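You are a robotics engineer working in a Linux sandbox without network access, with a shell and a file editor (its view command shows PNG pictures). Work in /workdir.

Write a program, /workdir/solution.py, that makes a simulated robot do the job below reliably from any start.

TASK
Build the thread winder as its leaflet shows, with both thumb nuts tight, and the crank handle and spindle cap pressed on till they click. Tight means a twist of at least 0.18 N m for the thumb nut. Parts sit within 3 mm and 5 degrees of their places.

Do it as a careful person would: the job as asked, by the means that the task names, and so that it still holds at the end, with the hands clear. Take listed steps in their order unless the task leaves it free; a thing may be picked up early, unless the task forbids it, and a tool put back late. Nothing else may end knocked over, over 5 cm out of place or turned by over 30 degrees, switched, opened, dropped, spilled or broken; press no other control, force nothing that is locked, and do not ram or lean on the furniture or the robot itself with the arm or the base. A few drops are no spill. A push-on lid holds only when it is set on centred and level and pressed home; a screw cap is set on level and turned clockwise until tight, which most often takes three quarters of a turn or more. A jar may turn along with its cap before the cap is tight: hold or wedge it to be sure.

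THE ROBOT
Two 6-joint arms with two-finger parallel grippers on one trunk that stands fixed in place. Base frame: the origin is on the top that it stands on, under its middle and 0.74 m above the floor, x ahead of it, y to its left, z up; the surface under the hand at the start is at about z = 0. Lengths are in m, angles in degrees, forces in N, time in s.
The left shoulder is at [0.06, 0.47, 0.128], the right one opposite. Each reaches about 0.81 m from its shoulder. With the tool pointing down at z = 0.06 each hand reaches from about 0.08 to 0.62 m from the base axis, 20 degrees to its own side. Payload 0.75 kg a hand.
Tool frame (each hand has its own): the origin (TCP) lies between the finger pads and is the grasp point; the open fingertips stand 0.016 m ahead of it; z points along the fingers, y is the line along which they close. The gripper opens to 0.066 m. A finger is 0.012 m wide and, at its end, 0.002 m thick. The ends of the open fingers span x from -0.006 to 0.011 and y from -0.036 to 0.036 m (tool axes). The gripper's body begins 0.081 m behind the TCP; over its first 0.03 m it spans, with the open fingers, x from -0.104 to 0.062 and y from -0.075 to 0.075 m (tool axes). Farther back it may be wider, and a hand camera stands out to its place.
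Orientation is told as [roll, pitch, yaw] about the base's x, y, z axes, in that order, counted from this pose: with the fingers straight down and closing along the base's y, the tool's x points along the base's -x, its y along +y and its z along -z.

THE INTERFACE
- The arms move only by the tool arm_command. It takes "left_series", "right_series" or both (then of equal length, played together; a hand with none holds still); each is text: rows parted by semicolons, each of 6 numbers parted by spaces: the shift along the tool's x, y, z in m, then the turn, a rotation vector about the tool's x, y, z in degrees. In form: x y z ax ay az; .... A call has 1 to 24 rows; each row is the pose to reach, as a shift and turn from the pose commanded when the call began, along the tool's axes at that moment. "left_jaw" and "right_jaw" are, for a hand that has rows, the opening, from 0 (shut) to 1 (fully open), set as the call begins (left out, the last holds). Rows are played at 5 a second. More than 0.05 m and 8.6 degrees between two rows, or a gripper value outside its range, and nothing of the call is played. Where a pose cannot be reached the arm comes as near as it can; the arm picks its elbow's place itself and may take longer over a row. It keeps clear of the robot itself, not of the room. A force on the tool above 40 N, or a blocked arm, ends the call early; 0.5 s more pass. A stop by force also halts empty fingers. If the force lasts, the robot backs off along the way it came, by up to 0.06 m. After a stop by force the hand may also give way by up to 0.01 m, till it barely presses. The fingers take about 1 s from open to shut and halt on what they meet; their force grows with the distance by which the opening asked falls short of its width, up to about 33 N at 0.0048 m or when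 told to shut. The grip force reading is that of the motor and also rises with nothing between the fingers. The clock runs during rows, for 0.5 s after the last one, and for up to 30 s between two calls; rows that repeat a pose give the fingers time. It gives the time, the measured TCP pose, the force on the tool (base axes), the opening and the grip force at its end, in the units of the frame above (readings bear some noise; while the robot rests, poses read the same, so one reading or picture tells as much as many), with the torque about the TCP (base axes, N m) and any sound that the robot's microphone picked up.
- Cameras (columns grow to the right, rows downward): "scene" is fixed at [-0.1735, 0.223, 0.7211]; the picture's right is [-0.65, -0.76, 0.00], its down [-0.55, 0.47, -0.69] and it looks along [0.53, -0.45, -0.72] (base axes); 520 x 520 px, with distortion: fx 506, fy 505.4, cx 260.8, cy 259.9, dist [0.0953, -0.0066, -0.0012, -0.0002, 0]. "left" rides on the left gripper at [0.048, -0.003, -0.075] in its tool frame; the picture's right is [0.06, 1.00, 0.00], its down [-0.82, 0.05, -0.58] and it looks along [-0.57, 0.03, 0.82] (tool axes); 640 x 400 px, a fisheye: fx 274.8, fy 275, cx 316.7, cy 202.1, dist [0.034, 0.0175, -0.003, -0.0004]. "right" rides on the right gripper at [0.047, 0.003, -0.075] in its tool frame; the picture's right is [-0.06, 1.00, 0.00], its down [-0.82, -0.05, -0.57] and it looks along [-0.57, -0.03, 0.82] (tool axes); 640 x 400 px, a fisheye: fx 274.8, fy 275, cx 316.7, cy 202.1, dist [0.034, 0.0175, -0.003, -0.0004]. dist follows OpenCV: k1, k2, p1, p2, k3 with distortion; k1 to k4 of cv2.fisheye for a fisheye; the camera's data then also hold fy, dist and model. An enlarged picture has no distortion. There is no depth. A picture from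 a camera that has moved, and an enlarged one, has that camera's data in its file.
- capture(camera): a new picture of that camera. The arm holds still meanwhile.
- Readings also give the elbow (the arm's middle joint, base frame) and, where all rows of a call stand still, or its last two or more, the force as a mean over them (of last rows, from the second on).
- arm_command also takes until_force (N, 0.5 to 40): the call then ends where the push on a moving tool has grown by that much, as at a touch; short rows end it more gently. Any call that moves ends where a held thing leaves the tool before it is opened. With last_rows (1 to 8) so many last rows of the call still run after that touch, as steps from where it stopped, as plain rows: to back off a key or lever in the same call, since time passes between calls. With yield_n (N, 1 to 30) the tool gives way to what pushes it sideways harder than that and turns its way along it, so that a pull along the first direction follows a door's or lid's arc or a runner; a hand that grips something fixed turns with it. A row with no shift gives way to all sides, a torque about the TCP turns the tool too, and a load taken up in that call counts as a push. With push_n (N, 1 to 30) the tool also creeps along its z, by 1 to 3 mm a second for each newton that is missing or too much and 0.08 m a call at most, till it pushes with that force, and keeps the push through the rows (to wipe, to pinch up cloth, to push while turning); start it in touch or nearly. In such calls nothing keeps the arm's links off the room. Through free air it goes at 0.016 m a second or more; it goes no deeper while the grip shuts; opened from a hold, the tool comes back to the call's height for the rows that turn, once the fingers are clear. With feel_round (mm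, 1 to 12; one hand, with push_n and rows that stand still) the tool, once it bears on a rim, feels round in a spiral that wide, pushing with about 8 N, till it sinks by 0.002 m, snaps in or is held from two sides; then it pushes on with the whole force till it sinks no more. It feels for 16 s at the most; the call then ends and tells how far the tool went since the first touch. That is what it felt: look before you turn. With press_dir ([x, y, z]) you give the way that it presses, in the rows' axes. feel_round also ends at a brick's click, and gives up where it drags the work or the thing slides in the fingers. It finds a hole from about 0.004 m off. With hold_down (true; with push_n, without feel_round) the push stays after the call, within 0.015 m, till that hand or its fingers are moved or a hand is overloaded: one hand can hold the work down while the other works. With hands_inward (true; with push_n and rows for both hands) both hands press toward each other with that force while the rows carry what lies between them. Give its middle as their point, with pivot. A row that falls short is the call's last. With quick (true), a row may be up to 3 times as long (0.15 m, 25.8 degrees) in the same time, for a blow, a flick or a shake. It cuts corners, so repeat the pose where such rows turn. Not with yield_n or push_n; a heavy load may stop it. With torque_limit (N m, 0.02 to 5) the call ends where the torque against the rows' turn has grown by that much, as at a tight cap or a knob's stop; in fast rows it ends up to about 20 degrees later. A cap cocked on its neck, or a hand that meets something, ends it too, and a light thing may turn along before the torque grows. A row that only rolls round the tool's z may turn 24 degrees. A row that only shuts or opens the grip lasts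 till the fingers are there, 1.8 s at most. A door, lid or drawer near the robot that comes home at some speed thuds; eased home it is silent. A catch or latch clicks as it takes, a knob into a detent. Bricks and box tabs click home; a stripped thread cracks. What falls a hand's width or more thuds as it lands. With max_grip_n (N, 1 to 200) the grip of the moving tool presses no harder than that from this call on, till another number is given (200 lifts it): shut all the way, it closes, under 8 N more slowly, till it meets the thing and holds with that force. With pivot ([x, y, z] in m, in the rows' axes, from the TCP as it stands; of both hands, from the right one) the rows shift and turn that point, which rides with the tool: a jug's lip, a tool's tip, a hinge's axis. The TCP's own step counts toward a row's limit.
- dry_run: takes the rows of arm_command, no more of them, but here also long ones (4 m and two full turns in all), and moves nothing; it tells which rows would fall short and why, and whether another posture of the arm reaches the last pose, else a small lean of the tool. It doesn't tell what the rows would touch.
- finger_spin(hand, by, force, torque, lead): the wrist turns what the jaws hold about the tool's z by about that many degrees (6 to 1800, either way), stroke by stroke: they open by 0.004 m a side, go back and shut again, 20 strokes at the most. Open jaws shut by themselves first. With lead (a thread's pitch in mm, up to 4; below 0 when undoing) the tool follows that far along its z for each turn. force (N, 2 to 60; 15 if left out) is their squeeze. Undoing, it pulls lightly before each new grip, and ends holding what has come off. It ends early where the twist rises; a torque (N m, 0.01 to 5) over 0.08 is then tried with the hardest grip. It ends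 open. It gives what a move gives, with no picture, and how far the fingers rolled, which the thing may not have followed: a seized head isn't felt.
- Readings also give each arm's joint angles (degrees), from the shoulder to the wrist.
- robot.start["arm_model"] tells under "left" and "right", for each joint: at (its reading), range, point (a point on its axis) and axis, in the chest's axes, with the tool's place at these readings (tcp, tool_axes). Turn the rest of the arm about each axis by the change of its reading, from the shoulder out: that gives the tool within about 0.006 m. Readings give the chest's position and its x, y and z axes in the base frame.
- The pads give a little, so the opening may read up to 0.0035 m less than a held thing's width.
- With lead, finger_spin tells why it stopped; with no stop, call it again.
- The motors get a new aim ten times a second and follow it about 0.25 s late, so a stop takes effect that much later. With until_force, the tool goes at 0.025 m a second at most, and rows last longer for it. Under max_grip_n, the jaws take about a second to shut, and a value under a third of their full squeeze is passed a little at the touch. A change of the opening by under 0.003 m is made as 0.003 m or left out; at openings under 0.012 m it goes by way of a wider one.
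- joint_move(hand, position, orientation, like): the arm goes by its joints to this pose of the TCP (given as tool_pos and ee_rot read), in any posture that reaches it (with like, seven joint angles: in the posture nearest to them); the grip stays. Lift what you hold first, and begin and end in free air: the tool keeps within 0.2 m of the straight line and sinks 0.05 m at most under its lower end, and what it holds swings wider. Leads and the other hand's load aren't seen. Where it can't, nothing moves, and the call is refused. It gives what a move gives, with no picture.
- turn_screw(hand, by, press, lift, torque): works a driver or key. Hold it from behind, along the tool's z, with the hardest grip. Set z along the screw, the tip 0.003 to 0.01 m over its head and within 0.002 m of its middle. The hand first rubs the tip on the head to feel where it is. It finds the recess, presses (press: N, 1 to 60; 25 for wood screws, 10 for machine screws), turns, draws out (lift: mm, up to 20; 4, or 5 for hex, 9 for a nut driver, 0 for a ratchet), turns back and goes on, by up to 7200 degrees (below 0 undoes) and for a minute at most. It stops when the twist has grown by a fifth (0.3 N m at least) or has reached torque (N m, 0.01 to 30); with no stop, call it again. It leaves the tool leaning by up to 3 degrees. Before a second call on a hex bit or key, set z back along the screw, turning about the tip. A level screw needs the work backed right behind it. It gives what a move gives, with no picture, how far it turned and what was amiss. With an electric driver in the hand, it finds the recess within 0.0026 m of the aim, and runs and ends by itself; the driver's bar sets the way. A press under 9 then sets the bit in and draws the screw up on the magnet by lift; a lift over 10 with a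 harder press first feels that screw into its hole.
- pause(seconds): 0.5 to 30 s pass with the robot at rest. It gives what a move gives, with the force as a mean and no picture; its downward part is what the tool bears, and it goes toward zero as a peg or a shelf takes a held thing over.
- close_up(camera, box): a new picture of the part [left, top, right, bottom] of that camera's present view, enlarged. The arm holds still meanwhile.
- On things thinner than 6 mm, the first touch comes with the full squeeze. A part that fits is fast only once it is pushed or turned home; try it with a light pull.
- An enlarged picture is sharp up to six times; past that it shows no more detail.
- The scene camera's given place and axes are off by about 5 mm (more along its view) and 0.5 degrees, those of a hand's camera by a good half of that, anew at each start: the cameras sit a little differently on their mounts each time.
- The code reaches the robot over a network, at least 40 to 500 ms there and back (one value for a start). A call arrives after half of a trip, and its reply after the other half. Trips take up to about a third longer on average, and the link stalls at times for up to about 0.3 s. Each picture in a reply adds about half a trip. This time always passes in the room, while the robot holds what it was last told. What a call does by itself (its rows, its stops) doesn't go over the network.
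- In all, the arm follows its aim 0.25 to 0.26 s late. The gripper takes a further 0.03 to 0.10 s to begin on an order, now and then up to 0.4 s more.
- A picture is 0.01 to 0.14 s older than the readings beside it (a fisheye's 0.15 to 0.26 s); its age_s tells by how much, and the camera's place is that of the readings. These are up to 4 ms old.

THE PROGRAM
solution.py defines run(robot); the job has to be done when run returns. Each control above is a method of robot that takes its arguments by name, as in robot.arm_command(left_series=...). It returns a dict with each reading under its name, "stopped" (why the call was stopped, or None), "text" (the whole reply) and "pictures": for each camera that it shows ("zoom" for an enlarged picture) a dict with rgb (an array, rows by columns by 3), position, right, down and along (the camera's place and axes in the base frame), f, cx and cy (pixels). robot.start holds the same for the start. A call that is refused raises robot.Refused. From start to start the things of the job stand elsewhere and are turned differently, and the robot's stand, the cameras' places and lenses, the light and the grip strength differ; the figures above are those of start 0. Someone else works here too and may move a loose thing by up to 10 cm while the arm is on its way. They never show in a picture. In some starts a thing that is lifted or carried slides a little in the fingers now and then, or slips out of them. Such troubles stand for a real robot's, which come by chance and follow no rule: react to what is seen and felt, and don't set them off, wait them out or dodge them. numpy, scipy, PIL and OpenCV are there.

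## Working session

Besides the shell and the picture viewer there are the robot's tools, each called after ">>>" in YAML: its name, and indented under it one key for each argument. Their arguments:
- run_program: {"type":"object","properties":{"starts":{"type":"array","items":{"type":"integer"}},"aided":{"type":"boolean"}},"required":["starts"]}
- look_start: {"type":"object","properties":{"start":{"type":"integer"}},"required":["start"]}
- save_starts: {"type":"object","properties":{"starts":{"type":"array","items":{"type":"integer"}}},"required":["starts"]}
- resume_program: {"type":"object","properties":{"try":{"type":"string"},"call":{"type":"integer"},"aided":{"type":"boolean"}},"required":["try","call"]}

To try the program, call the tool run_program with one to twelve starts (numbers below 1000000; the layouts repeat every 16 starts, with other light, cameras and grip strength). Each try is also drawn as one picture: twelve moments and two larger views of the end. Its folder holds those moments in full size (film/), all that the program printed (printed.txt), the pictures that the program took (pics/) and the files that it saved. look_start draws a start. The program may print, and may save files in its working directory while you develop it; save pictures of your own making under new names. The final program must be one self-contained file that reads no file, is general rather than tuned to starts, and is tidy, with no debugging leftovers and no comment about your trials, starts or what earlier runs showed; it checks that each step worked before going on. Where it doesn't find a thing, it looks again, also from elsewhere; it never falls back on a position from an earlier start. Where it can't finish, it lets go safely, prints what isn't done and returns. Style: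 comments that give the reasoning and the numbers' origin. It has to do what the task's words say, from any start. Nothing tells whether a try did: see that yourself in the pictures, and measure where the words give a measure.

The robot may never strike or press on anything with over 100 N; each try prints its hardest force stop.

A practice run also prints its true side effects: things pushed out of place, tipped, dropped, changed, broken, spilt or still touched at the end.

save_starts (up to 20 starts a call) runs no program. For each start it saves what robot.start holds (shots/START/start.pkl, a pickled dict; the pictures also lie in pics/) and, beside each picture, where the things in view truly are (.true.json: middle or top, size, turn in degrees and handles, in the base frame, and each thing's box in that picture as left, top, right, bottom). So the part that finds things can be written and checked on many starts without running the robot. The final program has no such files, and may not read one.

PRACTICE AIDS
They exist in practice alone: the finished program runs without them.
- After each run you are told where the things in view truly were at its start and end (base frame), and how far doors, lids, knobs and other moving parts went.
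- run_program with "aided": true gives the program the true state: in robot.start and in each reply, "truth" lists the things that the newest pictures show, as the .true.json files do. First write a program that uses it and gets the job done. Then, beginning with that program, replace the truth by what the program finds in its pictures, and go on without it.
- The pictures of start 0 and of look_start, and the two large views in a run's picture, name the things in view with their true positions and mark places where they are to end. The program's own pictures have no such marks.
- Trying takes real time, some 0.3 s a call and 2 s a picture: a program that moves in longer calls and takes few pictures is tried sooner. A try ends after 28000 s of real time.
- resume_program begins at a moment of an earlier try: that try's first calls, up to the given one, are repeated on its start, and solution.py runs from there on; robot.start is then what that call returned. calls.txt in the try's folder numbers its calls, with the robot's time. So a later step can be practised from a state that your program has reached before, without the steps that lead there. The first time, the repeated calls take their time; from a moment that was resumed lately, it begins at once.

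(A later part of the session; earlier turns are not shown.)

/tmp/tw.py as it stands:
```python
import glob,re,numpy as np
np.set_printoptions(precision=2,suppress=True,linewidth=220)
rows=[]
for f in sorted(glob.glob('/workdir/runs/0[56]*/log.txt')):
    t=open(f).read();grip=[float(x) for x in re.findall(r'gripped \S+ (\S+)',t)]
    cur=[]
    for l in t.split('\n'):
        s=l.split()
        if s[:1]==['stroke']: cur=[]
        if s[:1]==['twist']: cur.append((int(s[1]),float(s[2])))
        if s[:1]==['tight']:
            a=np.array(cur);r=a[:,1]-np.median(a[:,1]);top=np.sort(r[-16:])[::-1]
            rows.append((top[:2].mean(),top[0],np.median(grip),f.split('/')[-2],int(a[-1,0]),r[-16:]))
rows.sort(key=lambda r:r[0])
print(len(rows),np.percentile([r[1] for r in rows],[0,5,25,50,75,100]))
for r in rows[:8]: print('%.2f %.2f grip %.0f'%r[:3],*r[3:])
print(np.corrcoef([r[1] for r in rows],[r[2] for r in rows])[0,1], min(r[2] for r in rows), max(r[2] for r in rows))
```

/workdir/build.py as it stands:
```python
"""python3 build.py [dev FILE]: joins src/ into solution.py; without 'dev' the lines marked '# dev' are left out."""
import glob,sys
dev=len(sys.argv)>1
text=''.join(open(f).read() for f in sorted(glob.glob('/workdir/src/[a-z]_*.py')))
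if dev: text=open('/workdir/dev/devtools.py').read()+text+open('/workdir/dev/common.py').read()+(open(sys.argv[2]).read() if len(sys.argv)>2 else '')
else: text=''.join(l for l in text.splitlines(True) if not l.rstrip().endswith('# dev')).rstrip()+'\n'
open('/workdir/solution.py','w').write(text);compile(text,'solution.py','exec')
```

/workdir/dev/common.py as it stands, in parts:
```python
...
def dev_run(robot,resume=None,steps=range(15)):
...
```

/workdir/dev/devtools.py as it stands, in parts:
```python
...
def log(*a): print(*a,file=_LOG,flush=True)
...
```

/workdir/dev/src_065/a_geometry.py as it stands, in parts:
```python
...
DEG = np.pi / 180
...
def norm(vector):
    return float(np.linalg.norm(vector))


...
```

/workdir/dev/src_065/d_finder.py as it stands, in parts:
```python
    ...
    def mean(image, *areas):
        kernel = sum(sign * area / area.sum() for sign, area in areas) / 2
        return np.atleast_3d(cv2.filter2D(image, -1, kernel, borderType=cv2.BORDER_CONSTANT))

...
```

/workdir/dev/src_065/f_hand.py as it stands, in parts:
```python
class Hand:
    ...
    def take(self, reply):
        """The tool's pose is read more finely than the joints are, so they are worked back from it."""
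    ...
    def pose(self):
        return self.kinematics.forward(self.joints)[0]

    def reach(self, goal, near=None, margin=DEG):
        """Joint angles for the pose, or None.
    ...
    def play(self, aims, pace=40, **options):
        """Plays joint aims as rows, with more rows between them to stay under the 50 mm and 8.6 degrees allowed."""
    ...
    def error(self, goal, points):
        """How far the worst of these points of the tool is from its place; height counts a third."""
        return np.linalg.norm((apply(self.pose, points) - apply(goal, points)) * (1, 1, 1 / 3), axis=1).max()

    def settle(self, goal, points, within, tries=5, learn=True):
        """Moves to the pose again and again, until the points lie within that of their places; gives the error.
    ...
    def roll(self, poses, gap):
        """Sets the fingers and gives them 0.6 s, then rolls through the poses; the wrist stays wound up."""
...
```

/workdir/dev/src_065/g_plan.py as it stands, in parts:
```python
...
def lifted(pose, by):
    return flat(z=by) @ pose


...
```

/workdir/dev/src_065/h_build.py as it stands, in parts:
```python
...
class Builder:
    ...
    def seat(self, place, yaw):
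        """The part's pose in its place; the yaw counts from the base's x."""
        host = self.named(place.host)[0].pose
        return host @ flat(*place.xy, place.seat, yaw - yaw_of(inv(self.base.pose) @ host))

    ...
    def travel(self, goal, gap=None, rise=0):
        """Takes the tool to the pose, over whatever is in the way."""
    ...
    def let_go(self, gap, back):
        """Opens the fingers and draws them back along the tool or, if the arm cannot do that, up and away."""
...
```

View /workdir/runs/065_start233/film.png

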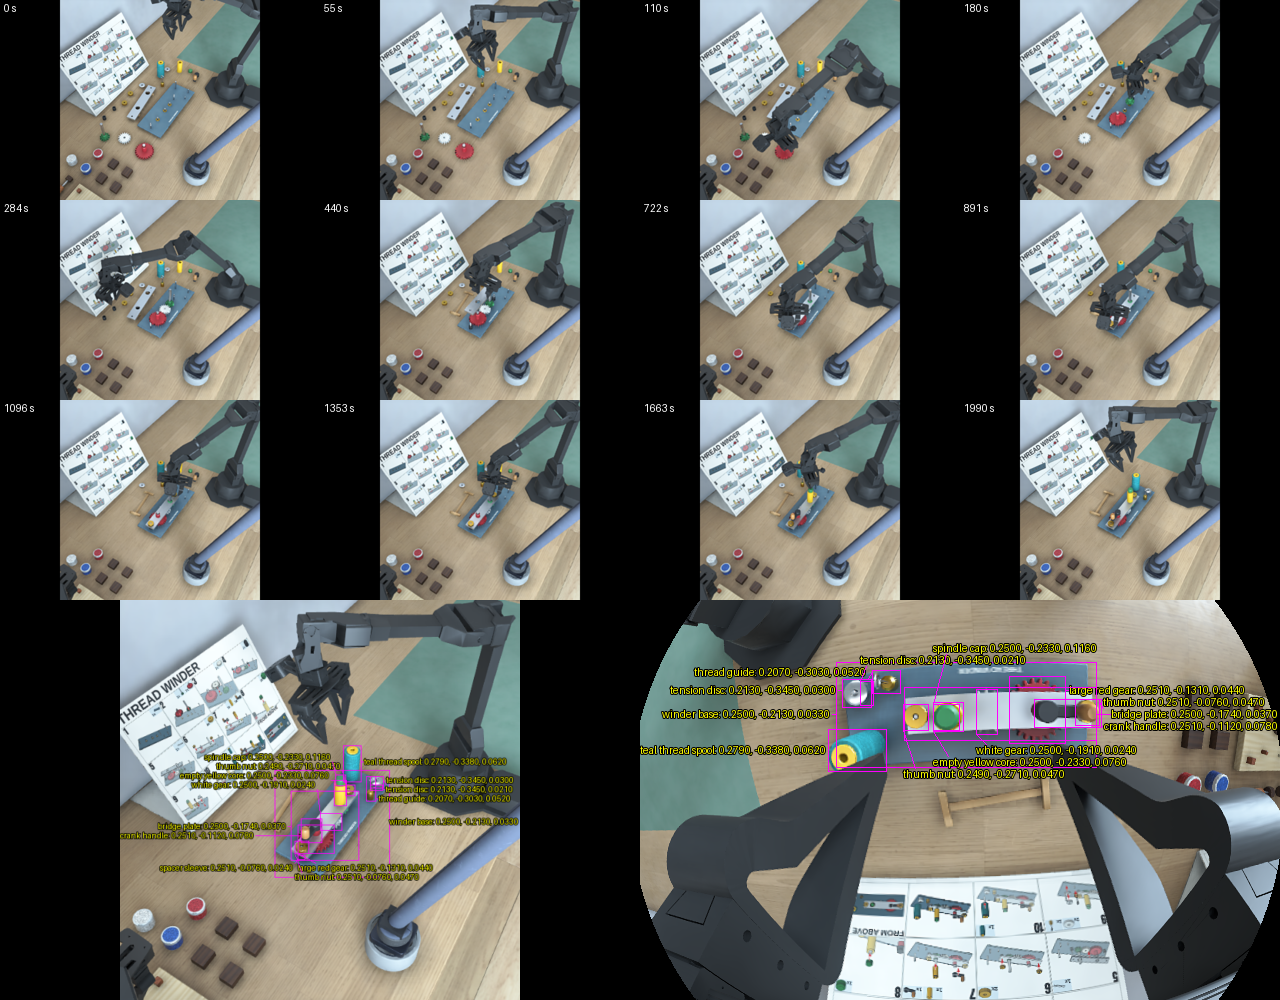

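```bash
cd /workdir; sed -i 's/r.gripped \\S+ (\\S+).,t/r"  gripped [0-9.]+ ([0-9.]+)",t/' /tmp/tw.py; python3 /tmp/tw.py
```

```text
89 [0.26 0.29 0.32 0.36 0.42 0.53]
0.25 0.26 grip 22 054_start169 2352 [-0.01 -0.01  0.01  0.05  0.09  0.1   0.17  0.16  0.17  0.04  0.05  0.26  0.24  0.22  0.08  0.09]
0.26 0.26 grip 33 058_start181 2232 [-0.1   0.03 -0.03  0.01  0.06  0.02  0.17  0.22  0.25  0.18 -0.02  0.    0.23  0.1   0.2   0.26]
0.27 0.29 grip 31 054_start163 2232 [-0.05  0.07 -0.04  0.09  0.02  0.17  0.13  0.24  0.17  0.11  0.    0.18  0.15  0.08  0.24  0.29]
0.27 0.31 grip 26 058_start180 2274 [ 0.12  0.05 -0.03  0.15  0.31  0.11 -0.07  0.17  0.21  0.22  0.11 -0.02  0.11  0.06  0.05  0.02]
0.27 0.27 grip 28 063_start218 2238 [-0.04  0.01  0.   -0.01  0.05  0.11  0.15  0.22  0.18  0.11  0.02  0.12  0.27  0.26  0.21  0.13]
0.28 0.29 grip 31 054_start163 2238 [-0.04 -0.05  0.01 -0.03  0.09  0.1   0.2   0.24  0.17  0.09  0.    0.14  0.29  0.27  0.17  0.12]
0.28 0.29 grip 33 053_start155 2226 [ 0.02  0.02 -0.01 -0.01  0.05  0.04  0.14  0.24  0.28  0.29  0.26  0.04  0.15  0.21  0.12  0.17]
0.28 0.29 grip 23 054_start165 2226 [ 0.04  0.    0.06 -0.05  0.08  0.04  0.11  0.26  0.27  0.29  0.22  0.08  0.09  0.14  0.13 -0.01]
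0.4864791662658281 20.85 33.150000000000006
```

```bash
cd /workdir; grep -n "=== step [678] \|tight" runs/054_start169/log.txt runs/058_start181/log.txt; cat > dev/r10.py <<'EOF'
# experiment: true turn of the nut against the read twist, and hysteresis of the wrist under load
RUN='/workdir/runs/054_start169/state6.pkl'
def tyaw(b,nut):
    b.hand.take(b.hand.robot.capture(camera='scene')) if 0 else b.hand.robot.capture(camera='right')
    T=[t for t in b.hand.robot.truth if t['name']=='thumb nut' and norm(np.array(t['centre'][:2])*1000-nut.pose[:2,3])<20]
    return (T[0]['yaw'],T[0]['foot_top_z']) if T else None
def tighten(self, place):
    hand, nut, wide = self.hand, place.thing, place.kind.grips[0].width + 8
    nut.pose = self.seat(place, 0)
    stroke, twists, pads = self.stroke(nut), [], [(0, 0, 10)]
    self.travel(lifted(stroke[0], 30), wide);left=None
    while len(twists) < 200:
        level = max(place.proud - place.turned / 360, 0)
        start, poses = lifted(stroke[0], level), [lifted(tool, level - 0.3) for tool in stroke[1:]]
        if twists: hand.roll([lifted(tool, level) for tool in stroke[-2::-1]], wide)
        if hand.error(start, pads) > 1.5: hand.settle(start, pads, 0.9, 3)
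        steps = [poses] if place.turned + 6 * len(poses) < 5.3 * 360 else [[pose] for pose in poses]
        log('STROKE')
        for step in steps:
            hand.roll(step, 0 if step is steps[0] else None)
            place.turned += 6 * len(step);twists.append(hand.twist);rise = twists - np.median(twists[:45])
            if place.turned>2100: log('TW',place.turned,'rise %.2f'%rise[-1],'gap %.1f'%hand.gap,'lag %.2f'%((hand.read-hand.aim)[5]/DEG),'roll %.1f'%(hand.read[5]/DEG),tyaw(self,nut))
            if left is None and len(rise) > 20 and rise[-12:-7].mean() > 0.14 and rise[-7:].mean() > 0.07: log('TIGHT');left=30
            if left is not None:
                left-=1
                if left<0 and step is not steps[-1] and rise[-1]>0.15:
                    # wind back in small steps
                    aim=hand.aim.copy();e=np.eye(6)[5]*DEG*np.sign(hand.read[5]-self.hand.reach(stroke[0])[5])
                    for k in list(range(1,16))+list(range(18,140,6)):
                        hand.play([aim-e*0.15*k]);hand.play([hand.aim]*5)
                        log('BACK %.2f'%(0.15*k),'twist %.2f'%hand.twist,'lag %.2f'%((hand.read-hand.aim)[5]/DEG),'roll %.2f'%(hand.read[5]/DEG),tyaw(self,nut) if k>15 else '')
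                    log('median',np.median(twists[:45]))
                    return self.let_go(wide, 45)
Builder.tighten=tighten
def run(robot): dev_run(robot,RUN,steps=[6,7])
EOF
python3 build.py dev dev/r10.py
```

```text
runs/054_start169/log.txt:451:=== step 6 thumb nut call 318 t 470.6 cpu 61
runs/054_start169/log.txt:960:  tight 2352
runs/054_start169/log.txt:968:=== step 7 thumb nut call 641 t 1119.2 cpu 115
runs/054_start169/log.txt:1437:  tight 2256
runs/054_start169/log.txt:1445:=== step 8 core call 943 t 1717.0 cpu 148
runs/058_start181/log.txt:492:=== step 6 thumb nut call 342 t 569.1 cpu 88
runs/058_start181/log.txt:788:  tight 2244
runs/058_start181/log.txt:796:=== step 7 thumb nut call 523 t 938.1 cpu 95
runs/058_start181/log.txt:1170:  tight 2232
runs/058_start181/log.txt:1178:=== step 8 core call 761 t 1408.1 cpu 102
```

>>> resume_program:
  try: "054_start169"
  call: 318
  aided: true

```text
start 169: the program ran to its end; ended at 1598 s after 793 calls; force stops 0; side effects: none; picture: runs/066_start169/film.png
truly, at the start (base frame, m): winder base middle [0.25, -0.213, 0.033], turned -91.0 degrees; large red gear middle [0.217, 0.026, 0.026], turned -108.0 degrees; white gear middle [0.322, 0.019, 0.006], turned -67.0 degrees; green spindle gear middle [0.396, 0.057, 0.05], turned -92.0 degrees; bridge plate middle [0.37, -0.182, 0.014], turned -83.0 degrees; spacer sleeve middle [0.462, -0.019, 0.009], turned -73.0 degrees; spacer sleeve middle [0.459, -0.085, 0.009], turned -85.0 degrees; empty yellow core middle [0.332, -0.475, 0.031], turned -56.0 degrees; thread guide middle [0.352, -0.334, 0.036], turned -81.0 degrees; tension disc middle [0.437, -0.279, 0.005], turned -95.0 degrees; tension disc middle [0.39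, -0.448, 0.005], turned -79.0 degrees; teal thread spool middle [0.397, -0.392, 0.046], turned -83.0 degrees; thumb nut middle [0.439, -0.137, 0.007], turned 110.0 degrees; thumb nut middle [0.452, -0.201, 0.007], turned 71.0 degrees; crank handle middle [0.234, -0.471, 0.019], turned -79.0 degrees; spindle cap middle [0.281, -0.5, 0.008], turned 96.0 degrees
truly, at the end (base frame, m): winder base middle [0.251, -0.213, 0.033], turned -91.0 degrees; large red gear middle [0.252, -0.131, 0.044], turned -113.0 degrees; white gear middle [0.251, -0.191, 0.024], turned 146.0 degrees; green spindle gear middle [0.25, -0.233, 0.068], turned -105.0 degrees; bridge plate middle [0.252, -0.174, 0.037], turned -91.0 degrees; spacer sleeve middle [0.25, -0.271, 0.024], turned -61.0 degrees; spacer sleeve middle [0.252, -0.076, 0.024], turned -176.0 degrees; empty yellow core middle [0.332, -0.475, 0.031], turned -56.0 degrees; thread guide middle [0.352, -0.334, 0.036], turned -81.0 degrees; tension disc middle [0.437, -0.279, 0.005], turned -95.0 degrees; tension disc middle [0.39, -0.448, 0.005], turned -79.0 degrees; teal thread spool middle [0.397, -0.392, 0.046], turned -83.0 degrees; thumb nut middle [0.252, -0.076, 0.047], turned 61.0 degrees; thumb nut middle [0.25, -0.271, 0.047], turned -127.0 degrees; crank handle middle [0.234, -0.471, 0.019], turned -79.0 degrees; spindle cap middle [0.281, -0.5, 0.008], turned 96.0 degrees
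all in place
```

```bash
cd /workdir; grep -E "^(TW|TIGHT|BACK|median|STROKE|===)" runs/066_start169/log.txt | uniq | cut -c1-110 | head -230
```

```text
=== step 6 thumb nut call 318 t 470.6 cpu 1
STROKE
TW 2106 rise -0.03 gap 25.3 lag -0.44 roll -4.1 (135.0, [0.041, 0.054])
TW 2112 rise 0.01 gap 25.3 lag -0.24 roll 2.1 (129.0, [0.041, 0.054])
TW 2118 rise 0.03 gap 25.3 lag -0.65 roll 7.6 (123.0, [0.041, 0.054])
TW 2124 rise 0.02 gap 25.3 lag -0.54 roll 13.6 (117.0, [0.041, 0.054])
TW 2130 rise -0.03 gap 25.3 lag -0.75 roll 19.4 (111.0, [0.041, 0.054])
TW 2136 rise -0.01 gap 25.3 lag -0.72 roll 25.3 (105.0, [0.041, 0.054])
TW 2142 rise 0.02 gap 25.3 lag -0.77 roll 31.2 (99.0, [0.041, 0.054])
TW 2148 rise 0.02 gap 25.3 lag -0.58 roll 37.4 (93.0, [0.041, 0.054])
TW 2154 rise 0.03 gap 25.3 lag -0.61 roll 43.3 (87.0, [0.041, 0.054])
TW 2160 rise 0.00 gap 25.3 lag -0.34 roll 49.5 (83.0, [0.041, 0.054])
TW 2166 rise 0.08 gap 25.3 lag -0.90 roll 54.9 (78.0, [0.041, 0.054])
STROKE
TW 2172 rise 0.03 gap 25.5 lag -0.72 roll -51.9 (73.0, [0.041, 0.054])
TW 2178 rise 0.08 gap 25.5 lag -0.73 roll -46.0 (67.0, [0.041, 0.054])
TW 2184 rise 0.17 gap 25.5 lag -0.80 roll -40.1 (61.0, [0.041, 0.054])
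TW 2190 rise 0.24 gap 25.5 lag -0.87 roll -34.2 (55.0, [0.041, 0.054])
TW 2196 rise 0.30 gap 25.7 lag -1.41 roll -28.8 (52.0, [0.041, 0.054])
TW 2202 rise 0.21 gap 26.2 lag -0.69 roll -22.2 (52.0, [0.041, 0.054])
TW 2208 rise 0.15 gap 26.0 lag -0.96 roll -16.5 (52.0, [0.041, 0.054])
TW 2214 rise 0.07 gap 25.5 lag -0.55 roll -10.1 (52.0, [0.041, 0.054])
TW 2220 rise 0.17 gap 25.3 lag -0.74 roll -4.4 (52.0, [0.041, 0.054])
TW 2226 rise 0.29 gap 25.3 lag -1.13 roll 1.2 (51.0, [0.041, 0.054])
TW 2232 rise 0.19 gap 25.7 lag -0.84 roll 7.4 (51.0, [0.041, 0.054])
TW 2238 rise 0.08 gap 25.7 lag -0.88 roll 13.3 (51.0, [0.041, 0.054])
TIGHT
TW 2244 rise 0.10 gap 25.3 lag -0.97 roll 19.1 (51.0, [0.041, 0.054])
TW 2250 rise 0.17 gap 25.3 lag -0.94 roll 25.1 (51.0, [0.041, 0.054])
TW 2256 rise 0.29 gap 25.5 lag -1.30 roll 30.7 (50.0, [0.041, 0.054])
TW 2262 rise 0.21 gap 26.0 lag -0.84 roll 37.1 (50.0, [0.041, 0.054])
TW 2268 rise 0.12 gap 26.2 lag -0.79 roll 43.1 (50.0, [0.041, 0.054])
TW 2274 rise 0.06 gap 25.7 lag -0.45 roll 49.4 (50.0, [0.041, 0.054])
TW 2280 rise 0.07 gap 25.3 lag -1.11 roll 54.7 (50.0, [0.041, 0.054])
STROKE
TW 2286 rise 0.19 gap 25.5 lag -0.85 roll -52.0 (50.0, [0.041, 0.054])
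TW 2292 rise 0.22 gap 25.7 lag -1.05 roll -46.3 (49.0, [0.041, 0.054])
TW 2298 rise 0.06 gap 25.5 lag -0.79 roll -40.1 (49.0, [0.041, 0.054])
TW 2304 rise 0.14 gap 25.3 lag -0.68 roll -34.0 (49.0, [0.041, 0.054])
TW 2310 rise 0.24 gap 25.5 lag -1.20 roll -28.6 (49.0, [0.041, 0.054])
TW 2316 rise 0.28 gap 26.0 lag -1.18 roll -22.6 (49.0, [0.041, 0.054])
TW 2322 rise 0.15 gap 26.0 lag -1.07 roll -16.6 (49.0, [0.041, 0.054])
TW 2328 rise 0.07 gap 26.0 lag -0.86 roll -10.4 (49.0, [0.041, 0.054])
TW 2334 rise 0.01 gap 25.5 lag -0.75 roll -4.4 (49.0, [0.041, 0.054])
TW 2340 rise 0.18 gap 25.3 lag -0.95 roll 1.3 (48.0, [0.041, 0.054])
TW 2346 rise 0.26 gap 25.3 lag -1.44 roll 6.8 (48.0, [0.041, 0.054])
TW 2352 rise 0.17 gap 25.7 lag -1.26 roll 12.9 (48.0, [0.041, 0.054])
TW 2358 rise 0.08 gap 25.5 lag -0.68 roll 19.4 (48.0, [0.041, 0.054])
TW 2364 rise 0.04 gap 25.3 lag -0.72 roll 25.3 (48.0, [0.041, 0.054])
TW 2370 rise 0.24 gap 25.5 lag -1.25 roll 30.7 (48.0, [0.041, 0.054])
TW 2376 rise 0.26 gap 26.0 lag -1.30 roll 36.6 (47.0, [0.041, 0.054])
TW 2382 rise 0.20 gap 26.2 lag -1.15 roll 42.7 (47.0, [0.041, 0.054])
TW 2388 rise 0.09 gap 26.0 lag -1.03 roll 48.8 (47.0, [0.041, 0.054])
TW 2394 rise 0.03 gap 25.5 lag -0.85 roll 55.0 (47.0, [0.041, 0.054])
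STROKE
TW 2400 rise 0.24 gap 25.3 lag -1.08 roll -52.2 (47.0, [0.041, 0.054])
TW 2406 rise 0.19 gap 25.7 lag -1.06 roll -46.3 (47.0, [0.041, 0.054])
TW 2412 rise 0.16 gap 25.7 lag -1.02 roll -40.3 (47.0, [0.041, 0.054])
TW 2418 rise 0.00 gap 25.3 lag -0.70 roll -34.0 (47.0, [0.041, 0.054])
TW 2424 rise 0.20 gap 25.3 lag -0.86 roll -28.2 (47.0, [0.041, 0.054])
BACK 0.15 twist 0.25 lag -0.41 roll -27.92 
BACK 0.30 twist 0.20 lag -0.17 roll -27.82 
BACK 0.45 twist -0.06 lag -0.31 roll -28.12 
BACK 0.60 twist 0.04 lag -0.16 roll -28.12 
BACK 0.75 twist 0.05 lag -0.01 roll -28.12 
BACK 0.90 twist 0.01 lag 0.18 roll -28.08 
BACK 1.05 twist -0.19 lag 0.23 roll -28.18 
BACK 1.20 twist -0.18 lag 0.38 roll -28.18 
BACK 1.35 twist -0.15 lag 0.36 roll -28.35 
BACK 1.50 twist -0.12 lag 0.51 roll -28.35 
BACK 1.65 twist -0.16 lag 0.10 roll -28.90 
BACK 1.80 twist -0.21 lag 0.25 roll -28.90 
BACK 1.95 twist -0.14 lag 0.40 roll -28.90 
BACK 2.10 twist -0.14 lag 0.55 roll -28.91 
BACK 2.25 twist -0.14 lag 0.61 roll -29.00 
BACK 2.70 twist -0.19 lag 0.58 roll -29.48 (47.0, [0.041, 0.054])
BACK 3.60 twist -0.19 lag 0.35 roll -30.61 (47.0, [0.041, 0.054])
BACK 4.50 twist -0.21 lag 0.58 roll -31.28 (47.0, [0.041, 0.054])
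BACK 5.40 twist -0.21 lag 0.55 roll -32.21 (48.0, [0.041, 0.054])
BACK 6.30 twist -0.20 lag 0.42 roll -33.23 (48.0, [0.041, 0.054])
BACK 7.20 twist -0.23 lag 0.25 roll -34.31 (48.0, [0.041, 0.054])
BACK 8.10 twist -0.26 lag 0.56 roll -34.90 (49.0, [0.041, 0.054])
BACK 9.00 twist -0.22 lag 0.45 roll -35.91 (49.0, [0.041, 0.054])
BACK 9.90 twist -0.22 lag 0.33 roll -36.93 (50.0, [0.041, 0.054])
BACK 10.80 twist -0.24 lag 0.62 roll -37.54 (50.0, [0.041, 0.054])
BACK 11.70 twist -0.22 lag 0.60 roll -38.46 (51.0, [0.041, 0.054])
BACK 12.60 twist -0.22 lag 0.50 roll -39.45 (52.0, [0.041, 0.054])
BACK 13.50 twist -0.17 lag 0.17 roll -40.69 (53.0, [0.041, 0.054])
BACK 14.40 twist -0.23 lag 0.58 roll -41.18 (54.0, [0.041, 0.054])
BACK 15.30 twist -0.21 lag 0.46 roll -42.20 (55.0, [0.041, 0.054])
BACK 16.20 twist -0.22 lag 0.38 roll -43.18 (56.0, [0.041, 0.054])
BACK 17.10 twist -0.18 lag 0.31 roll -44.15 (57.0, [0.041, 0.054])
BACK 18.00 twist -0.25 lag 0.56 roll -44.80 (57.0, [0.041, 0.054])
BACK 18.90 twist -0.22 lag 0.29 roll -45.97 (59.0, [0.041, 0.054])
BACK 19.80 twist -0.24 lag 0.20 roll -46.96 (60.0, [0.041, 0.054])
BACK 20.70 twist -0.18 lag 0.62 roll -47.44 (60.0, [0.041, 0.054])
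median 0.14138153754279048
=== step 7 thumb nut call 676 t 964.5 cpu 9
STROKE
TW 2106 rise 0.02 gap 25.3 lag -0.58 roll 151.2 (-37.0, [0.041, 0.054])
TW 2112 rise 0.05 gap 25.3 lag -0.61 roll 157.3 (-43.0, [0.041, 0.054])
STROKE
TW 2118 rise 0.01 gap 25.7 lag -0.30 roll 115.1 (-49.0, [0.041, 0.054])
TW 2124 rise 0.04 gap 25.7 lag -0.27 roll 121.2 (-55.0, [0.041, 0.054])
TW 2130 rise 0.00 gap 25.7 lag -0.36 roll 127.1 (-61.0, [0.041, 0.054])
TW 2136 rise 0.00 gap 25.7 lag -0.79 roll 132.8 (-67.0, [0.041, 0.054])
TW 2142 rise -0.02 gap 25.7 lag -0.33 roll 139.3 (-73.0, [0.041, 0.054])
TW 2148 rise 0.00 gap 25.7 lag -0.50 roll 145.2 (-79.0, [0.041, 0.054])
TW 2154 rise 0.04 gap 25.7 lag -0.55 roll 151.3 (-85.0, [0.041, 0.054])
TW 2160 rise -0.01 gap 25.7 lag -0.72 roll 157.2 (-91.0, [0.041, 0.054])
STROKE
TW 2166 rise -0.01 gap 26.0 lag -0.51 roll 114.8 (-96.0, [0.041, 0.054])
TW 2172 rise 0.08 gap 26.0 lag -0.58 roll 120.8 (-102.0, [0.041, 0.054])
TW 2178 rise 0.08 gap 26.0 lag -0.59 roll 126.8 (-108.0, [0.041, 0.054])
TW 2184 rise 0.12 gap 26.0 lag -0.72 roll 132.8 (-113.0, [0.041, 0.054])
TW 2190 rise 0.07 gap 25.5 lag -0.69 roll 138.9 (-113.0, [0.041, 0.054])
TW 2196 rise 0.11 gap 25.3 lag -0.85 roll 144.8 (-116.0, [0.041, 0.054])
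TW 2202 rise 0.20 gap 25.3 lag -0.99 roll 150.7 (-121.0, [0.041, 0.054])
TW 2208 rise 0.24 gap 25.3 lag -1.31 roll 156.5 (-125.0, [0.041, 0.054])
STROKE
TW 2214 rise 0.09 gap 25.5 lag -0.53 roll 114.8 (-126.0, [0.041, 0.054])
TW 2220 rise 0.08 gap 25.3 lag -0.61 roll 120.7 (-126.0, [0.041, 0.054])
TW 2226 rise 0.22 gap 25.3 lag -0.86 roll 126.5 (-127.0, [0.041, 0.054])
TW 2232 rise 0.32 gap 25.5 lag -0.74 roll 132.7 (-130.0, [0.041, 0.054])
TW 2238 rise 0.34 gap 25.7 lag -1.36 roll 138.2 (-132.0, [0.041, 0.054])
TW 2244 rise 0.22 gap 26.0 lag -0.58 roll 145.0 (-132.0, [0.041, 0.054])
TW 2250 rise 0.21 gap 25.3 lag -0.88 roll 150.8 (-132.0, [0.041, 0.054])
TIGHT
TW 2256 rise 0.05 gap 25.3 lag -0.15 roll 157.7 (-132.0, [0.041, 0.054])
STROKE
TW 2262 rise 0.14 gap 25.7 lag -0.71 roll 114.4 (-132.0, [0.041, 0.054])
TW 2268 rise 0.10 gap 25.5 lag -0.63 roll 120.5 (-132.0, [0.041, 0.054])
TW 2274 rise 0.04 gap 25.3 lag -0.39 roll 126.8 (-132.0, [0.041, 0.054])
TW 2280 rise 0.25 gap 25.3 lag -0.68 roll 132.6 (-133.0, [0.041, 0.054])
TW 2286 rise 0.29 gap 25.7 lag -0.82 roll 138.5 (-133.0, [0.041, 0.054])
TW 2292 rise 0.34 gap 26.0 lag -1.10 roll 144.3 (-133.0, [0.041, 0.054])
TW 2298 rise 0.13 gap 25.3 lag -0.45 roll 151.1 (-134.0, [0.041, 0.054])
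TW 2304 rise 0.12 gap 25.1 lag -0.69 roll 156.9 (-134.0, [0.041, 0.054])
STROKE
TW 2310 rise 0.17 gap 25.7 lag -0.38 roll 114.8 (-134.0, [0.041, 0.054])
TW 2316 rise 0.09 gap 25.7 lag -0.33 roll 120.9 (-134.0, [0.041, 0.054])
TW 2322 rise 0.05 gap 25.3 lag -0.15 roll 127.1 (-134.0, [0.041, 0.054])
TW 2328 rise 0.24 gap 25.3 lag -0.95 roll 132.4 (-134.0, [0.041, 0.054])
TW 2334 rise 0.28 gap 25.5 lag -0.63 roll 138.8 (-134.0, [0.041, 0.054])
TW 2340 rise 0.34 gap 26.0 lag -1.41 roll 144.1 (-135.0, [0.041, 0.054])
TW 2346 rise 0.14 gap 25.5 lag -0.91 roll 150.7 (-135.0, [0.041, 0.054])
TW 2352 rise 0.21 gap 25.1 lag -0.59 roll 157.1 (-135.0, [0.041, 0.054])
STROKE
TW 2358 rise 0.16 gap 25.7 lag -0.88 roll 114.3 (-135.0, [0.041, 0.054])
TW 2364 rise 0.12 gap 25.7 lag -0.62 roll 120.6 (-135.0, [0.041, 0.054])
TW 2370 rise 0.04 gap 25.3 lag -0.60 roll 126.7 (-135.0, [0.041, 0.054])
TW 2376 rise 0.19 gap 25.3 lag -0.72 roll 132.7 (-135.0, [0.041, 0.054])
TW 2382 rise 0.31 gap 25.5 lag -1.15 roll 138.3 (-136.0, [0.041, 0.054])
TW 2388 rise 0.22 gap 25.7 lag -0.71 roll 144.8 (-136.0, [0.041, 0.054])
TW 2394 rise 0.30 gap 25.7 lag -1.29 roll 150.4 (-136.0, [0.041, 0.054])
TW 2400 rise 0.16 gap 25.3 lag -0.49 roll 157.3 (-136.0, [0.041, 0.054])
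STROKE
TW 2406 rise 0.15 gap 25.5 lag -0.46 roll 114.8 (-136.0, [0.041, 0.054])
TW 2412 rise 0.11 gap 25.7 lag -0.31 roll 121.0 (-137.0, [0.041, 0.054])
TW 2418 rise 0.09 gap 25.5 lag 0.01 roll 127.4 (-137.0, [0.041, 0.054])
TW 2424 rise 0.11 gap 25.3 lag -0.19 roll 133.3 (-137.0, [0.041, 0.054])
TW 2430 rise 0.25 gap 25.5 lag -0.76 roll 138.8 (-137.0, [0.041, 0.054])
BACK 0.15 twist 0.33 lag 0.06 roll 139.47 
BACK 0.30 twist 0.21 lag 0.31 roll 139.56 
BACK 0.45 twist 0.24 lag 0.47 roll 139.58 
BACK 0.60 twist 0.03 lag 0.62 roll 139.58 
BACK 0.75 twist 0.02 lag 0.77 roll 139.58 
BACK 0.90 twist 0.03 lag 0.83 roll 139.48 
BACK 1.05 twist 0.05 lag 0.16 roll 138.66 
BACK 1.20 twist 0.03 lag 0.31 roll 138.66 
BACK 1.35 twist 0.06 lag 0.46 roll 138.66 
BACK 1.50 twist -0.11 lag 0.51 roll 138.56 
BACK 1.65 twist -0.10 lag 0.56 roll 138.47 
BACK 1.80 twist -0.04 lag 0.71 roll 138.47 
BACK 1.95 twist -0.11 lag 0.57 roll 138.18 
BACK 2.10 twist -0.15 lag 0.63 roll 138.08 
BACK 2.25 twist -0.14 lag 0.68 roll 137.98 
BACK 2.70 twist -0.16 lag 0.61 roll 137.47 (-137.0, [0.041, 0.054])
BACK 3.60 twist -0.15 lag 0.62 roll 136.57 (-137.0, [0.041, 0.054])
BACK 4.50 twist -0.15 lag 0.80 roll 135.86 (-137.0, [0.041, 0.054])
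BACK 5.40 twist -0.19 lag 0.69 roll 134.85 (-137.0, [0.041, 0.054])
BACK 6.30 twist -0.21 lag 0.50 roll 133.75 (-136.0, [0.041, 0.054])
BACK 7.20 twist -0.20 lag 0.58 roll 132.94 (-136.0, [0.041, 0.054])
BACK 8.10 twist -0.22 lag 0.77 roll 132.22 (-136.0, [0.041, 0.054])
BACK 9.00 twist -0.23 lag 0.87 roll 131.42 (-135.0, [0.041, 0.054])
BACK 9.90 twist -0.27 lag 1.16 roll 130.81 (-135.0, [0.041, 0.054])
BACK 10.80 twist -0.26 lag 0.96 roll 129.72 (-134.0, [0.041, 0.054])
BACK 11.70 twist -0.20 lag 1.15 roll 129.00 (-134.0, [0.041, 0.054])
BACK 12.60 twist -0.26 lag 0.74 roll 127.69 (-133.0, [0.041, 0.054])
BACK 13.50 twist -0.26 lag 0.94 roll 126.99 (-133.0, [0.041, 0.054])
BACK 14.40 twist -0.32 lag 1.01 roll 126.16 (-132.0, [0.041, 0.054])
BACK 15.30 twist -0.28 lag 1.30 roll 125.55 (-132.0, [0.041, 0.054])
BACK 16.20 twist -0.25 lag 0.89 roll 124.24 (-131.0, [0.041, 0.054])
BACK 17.10 twist -0.24 lag 1.20 roll 123.65 (-130.0, [0.041, 0.054])
BACK 18.00 twist -0.25 lag 1.11 roll 122.66 (-129.0, [0.041, 0.054])
BACK 18.90 twist -0.26 lag 1.40 roll 122.05 (-128.0, [0.041, 0.054])
BACK 19.80 twist -0.23 lag 1.20 roll 120.95 (-127.0, [0.041, 0.054])
BACK 20.70 twist -0.25 lag 0.78 roll 119.63 (-127.0, [0.041, 0.054])
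median 0.17510446471421576
=== step 15 end call 1108 t 1591.7 cpu 20
```

```bash
cd /workdir; python3 build.py; cmp solution.py dev/solution_065.py && echo same
```

```text
same
```

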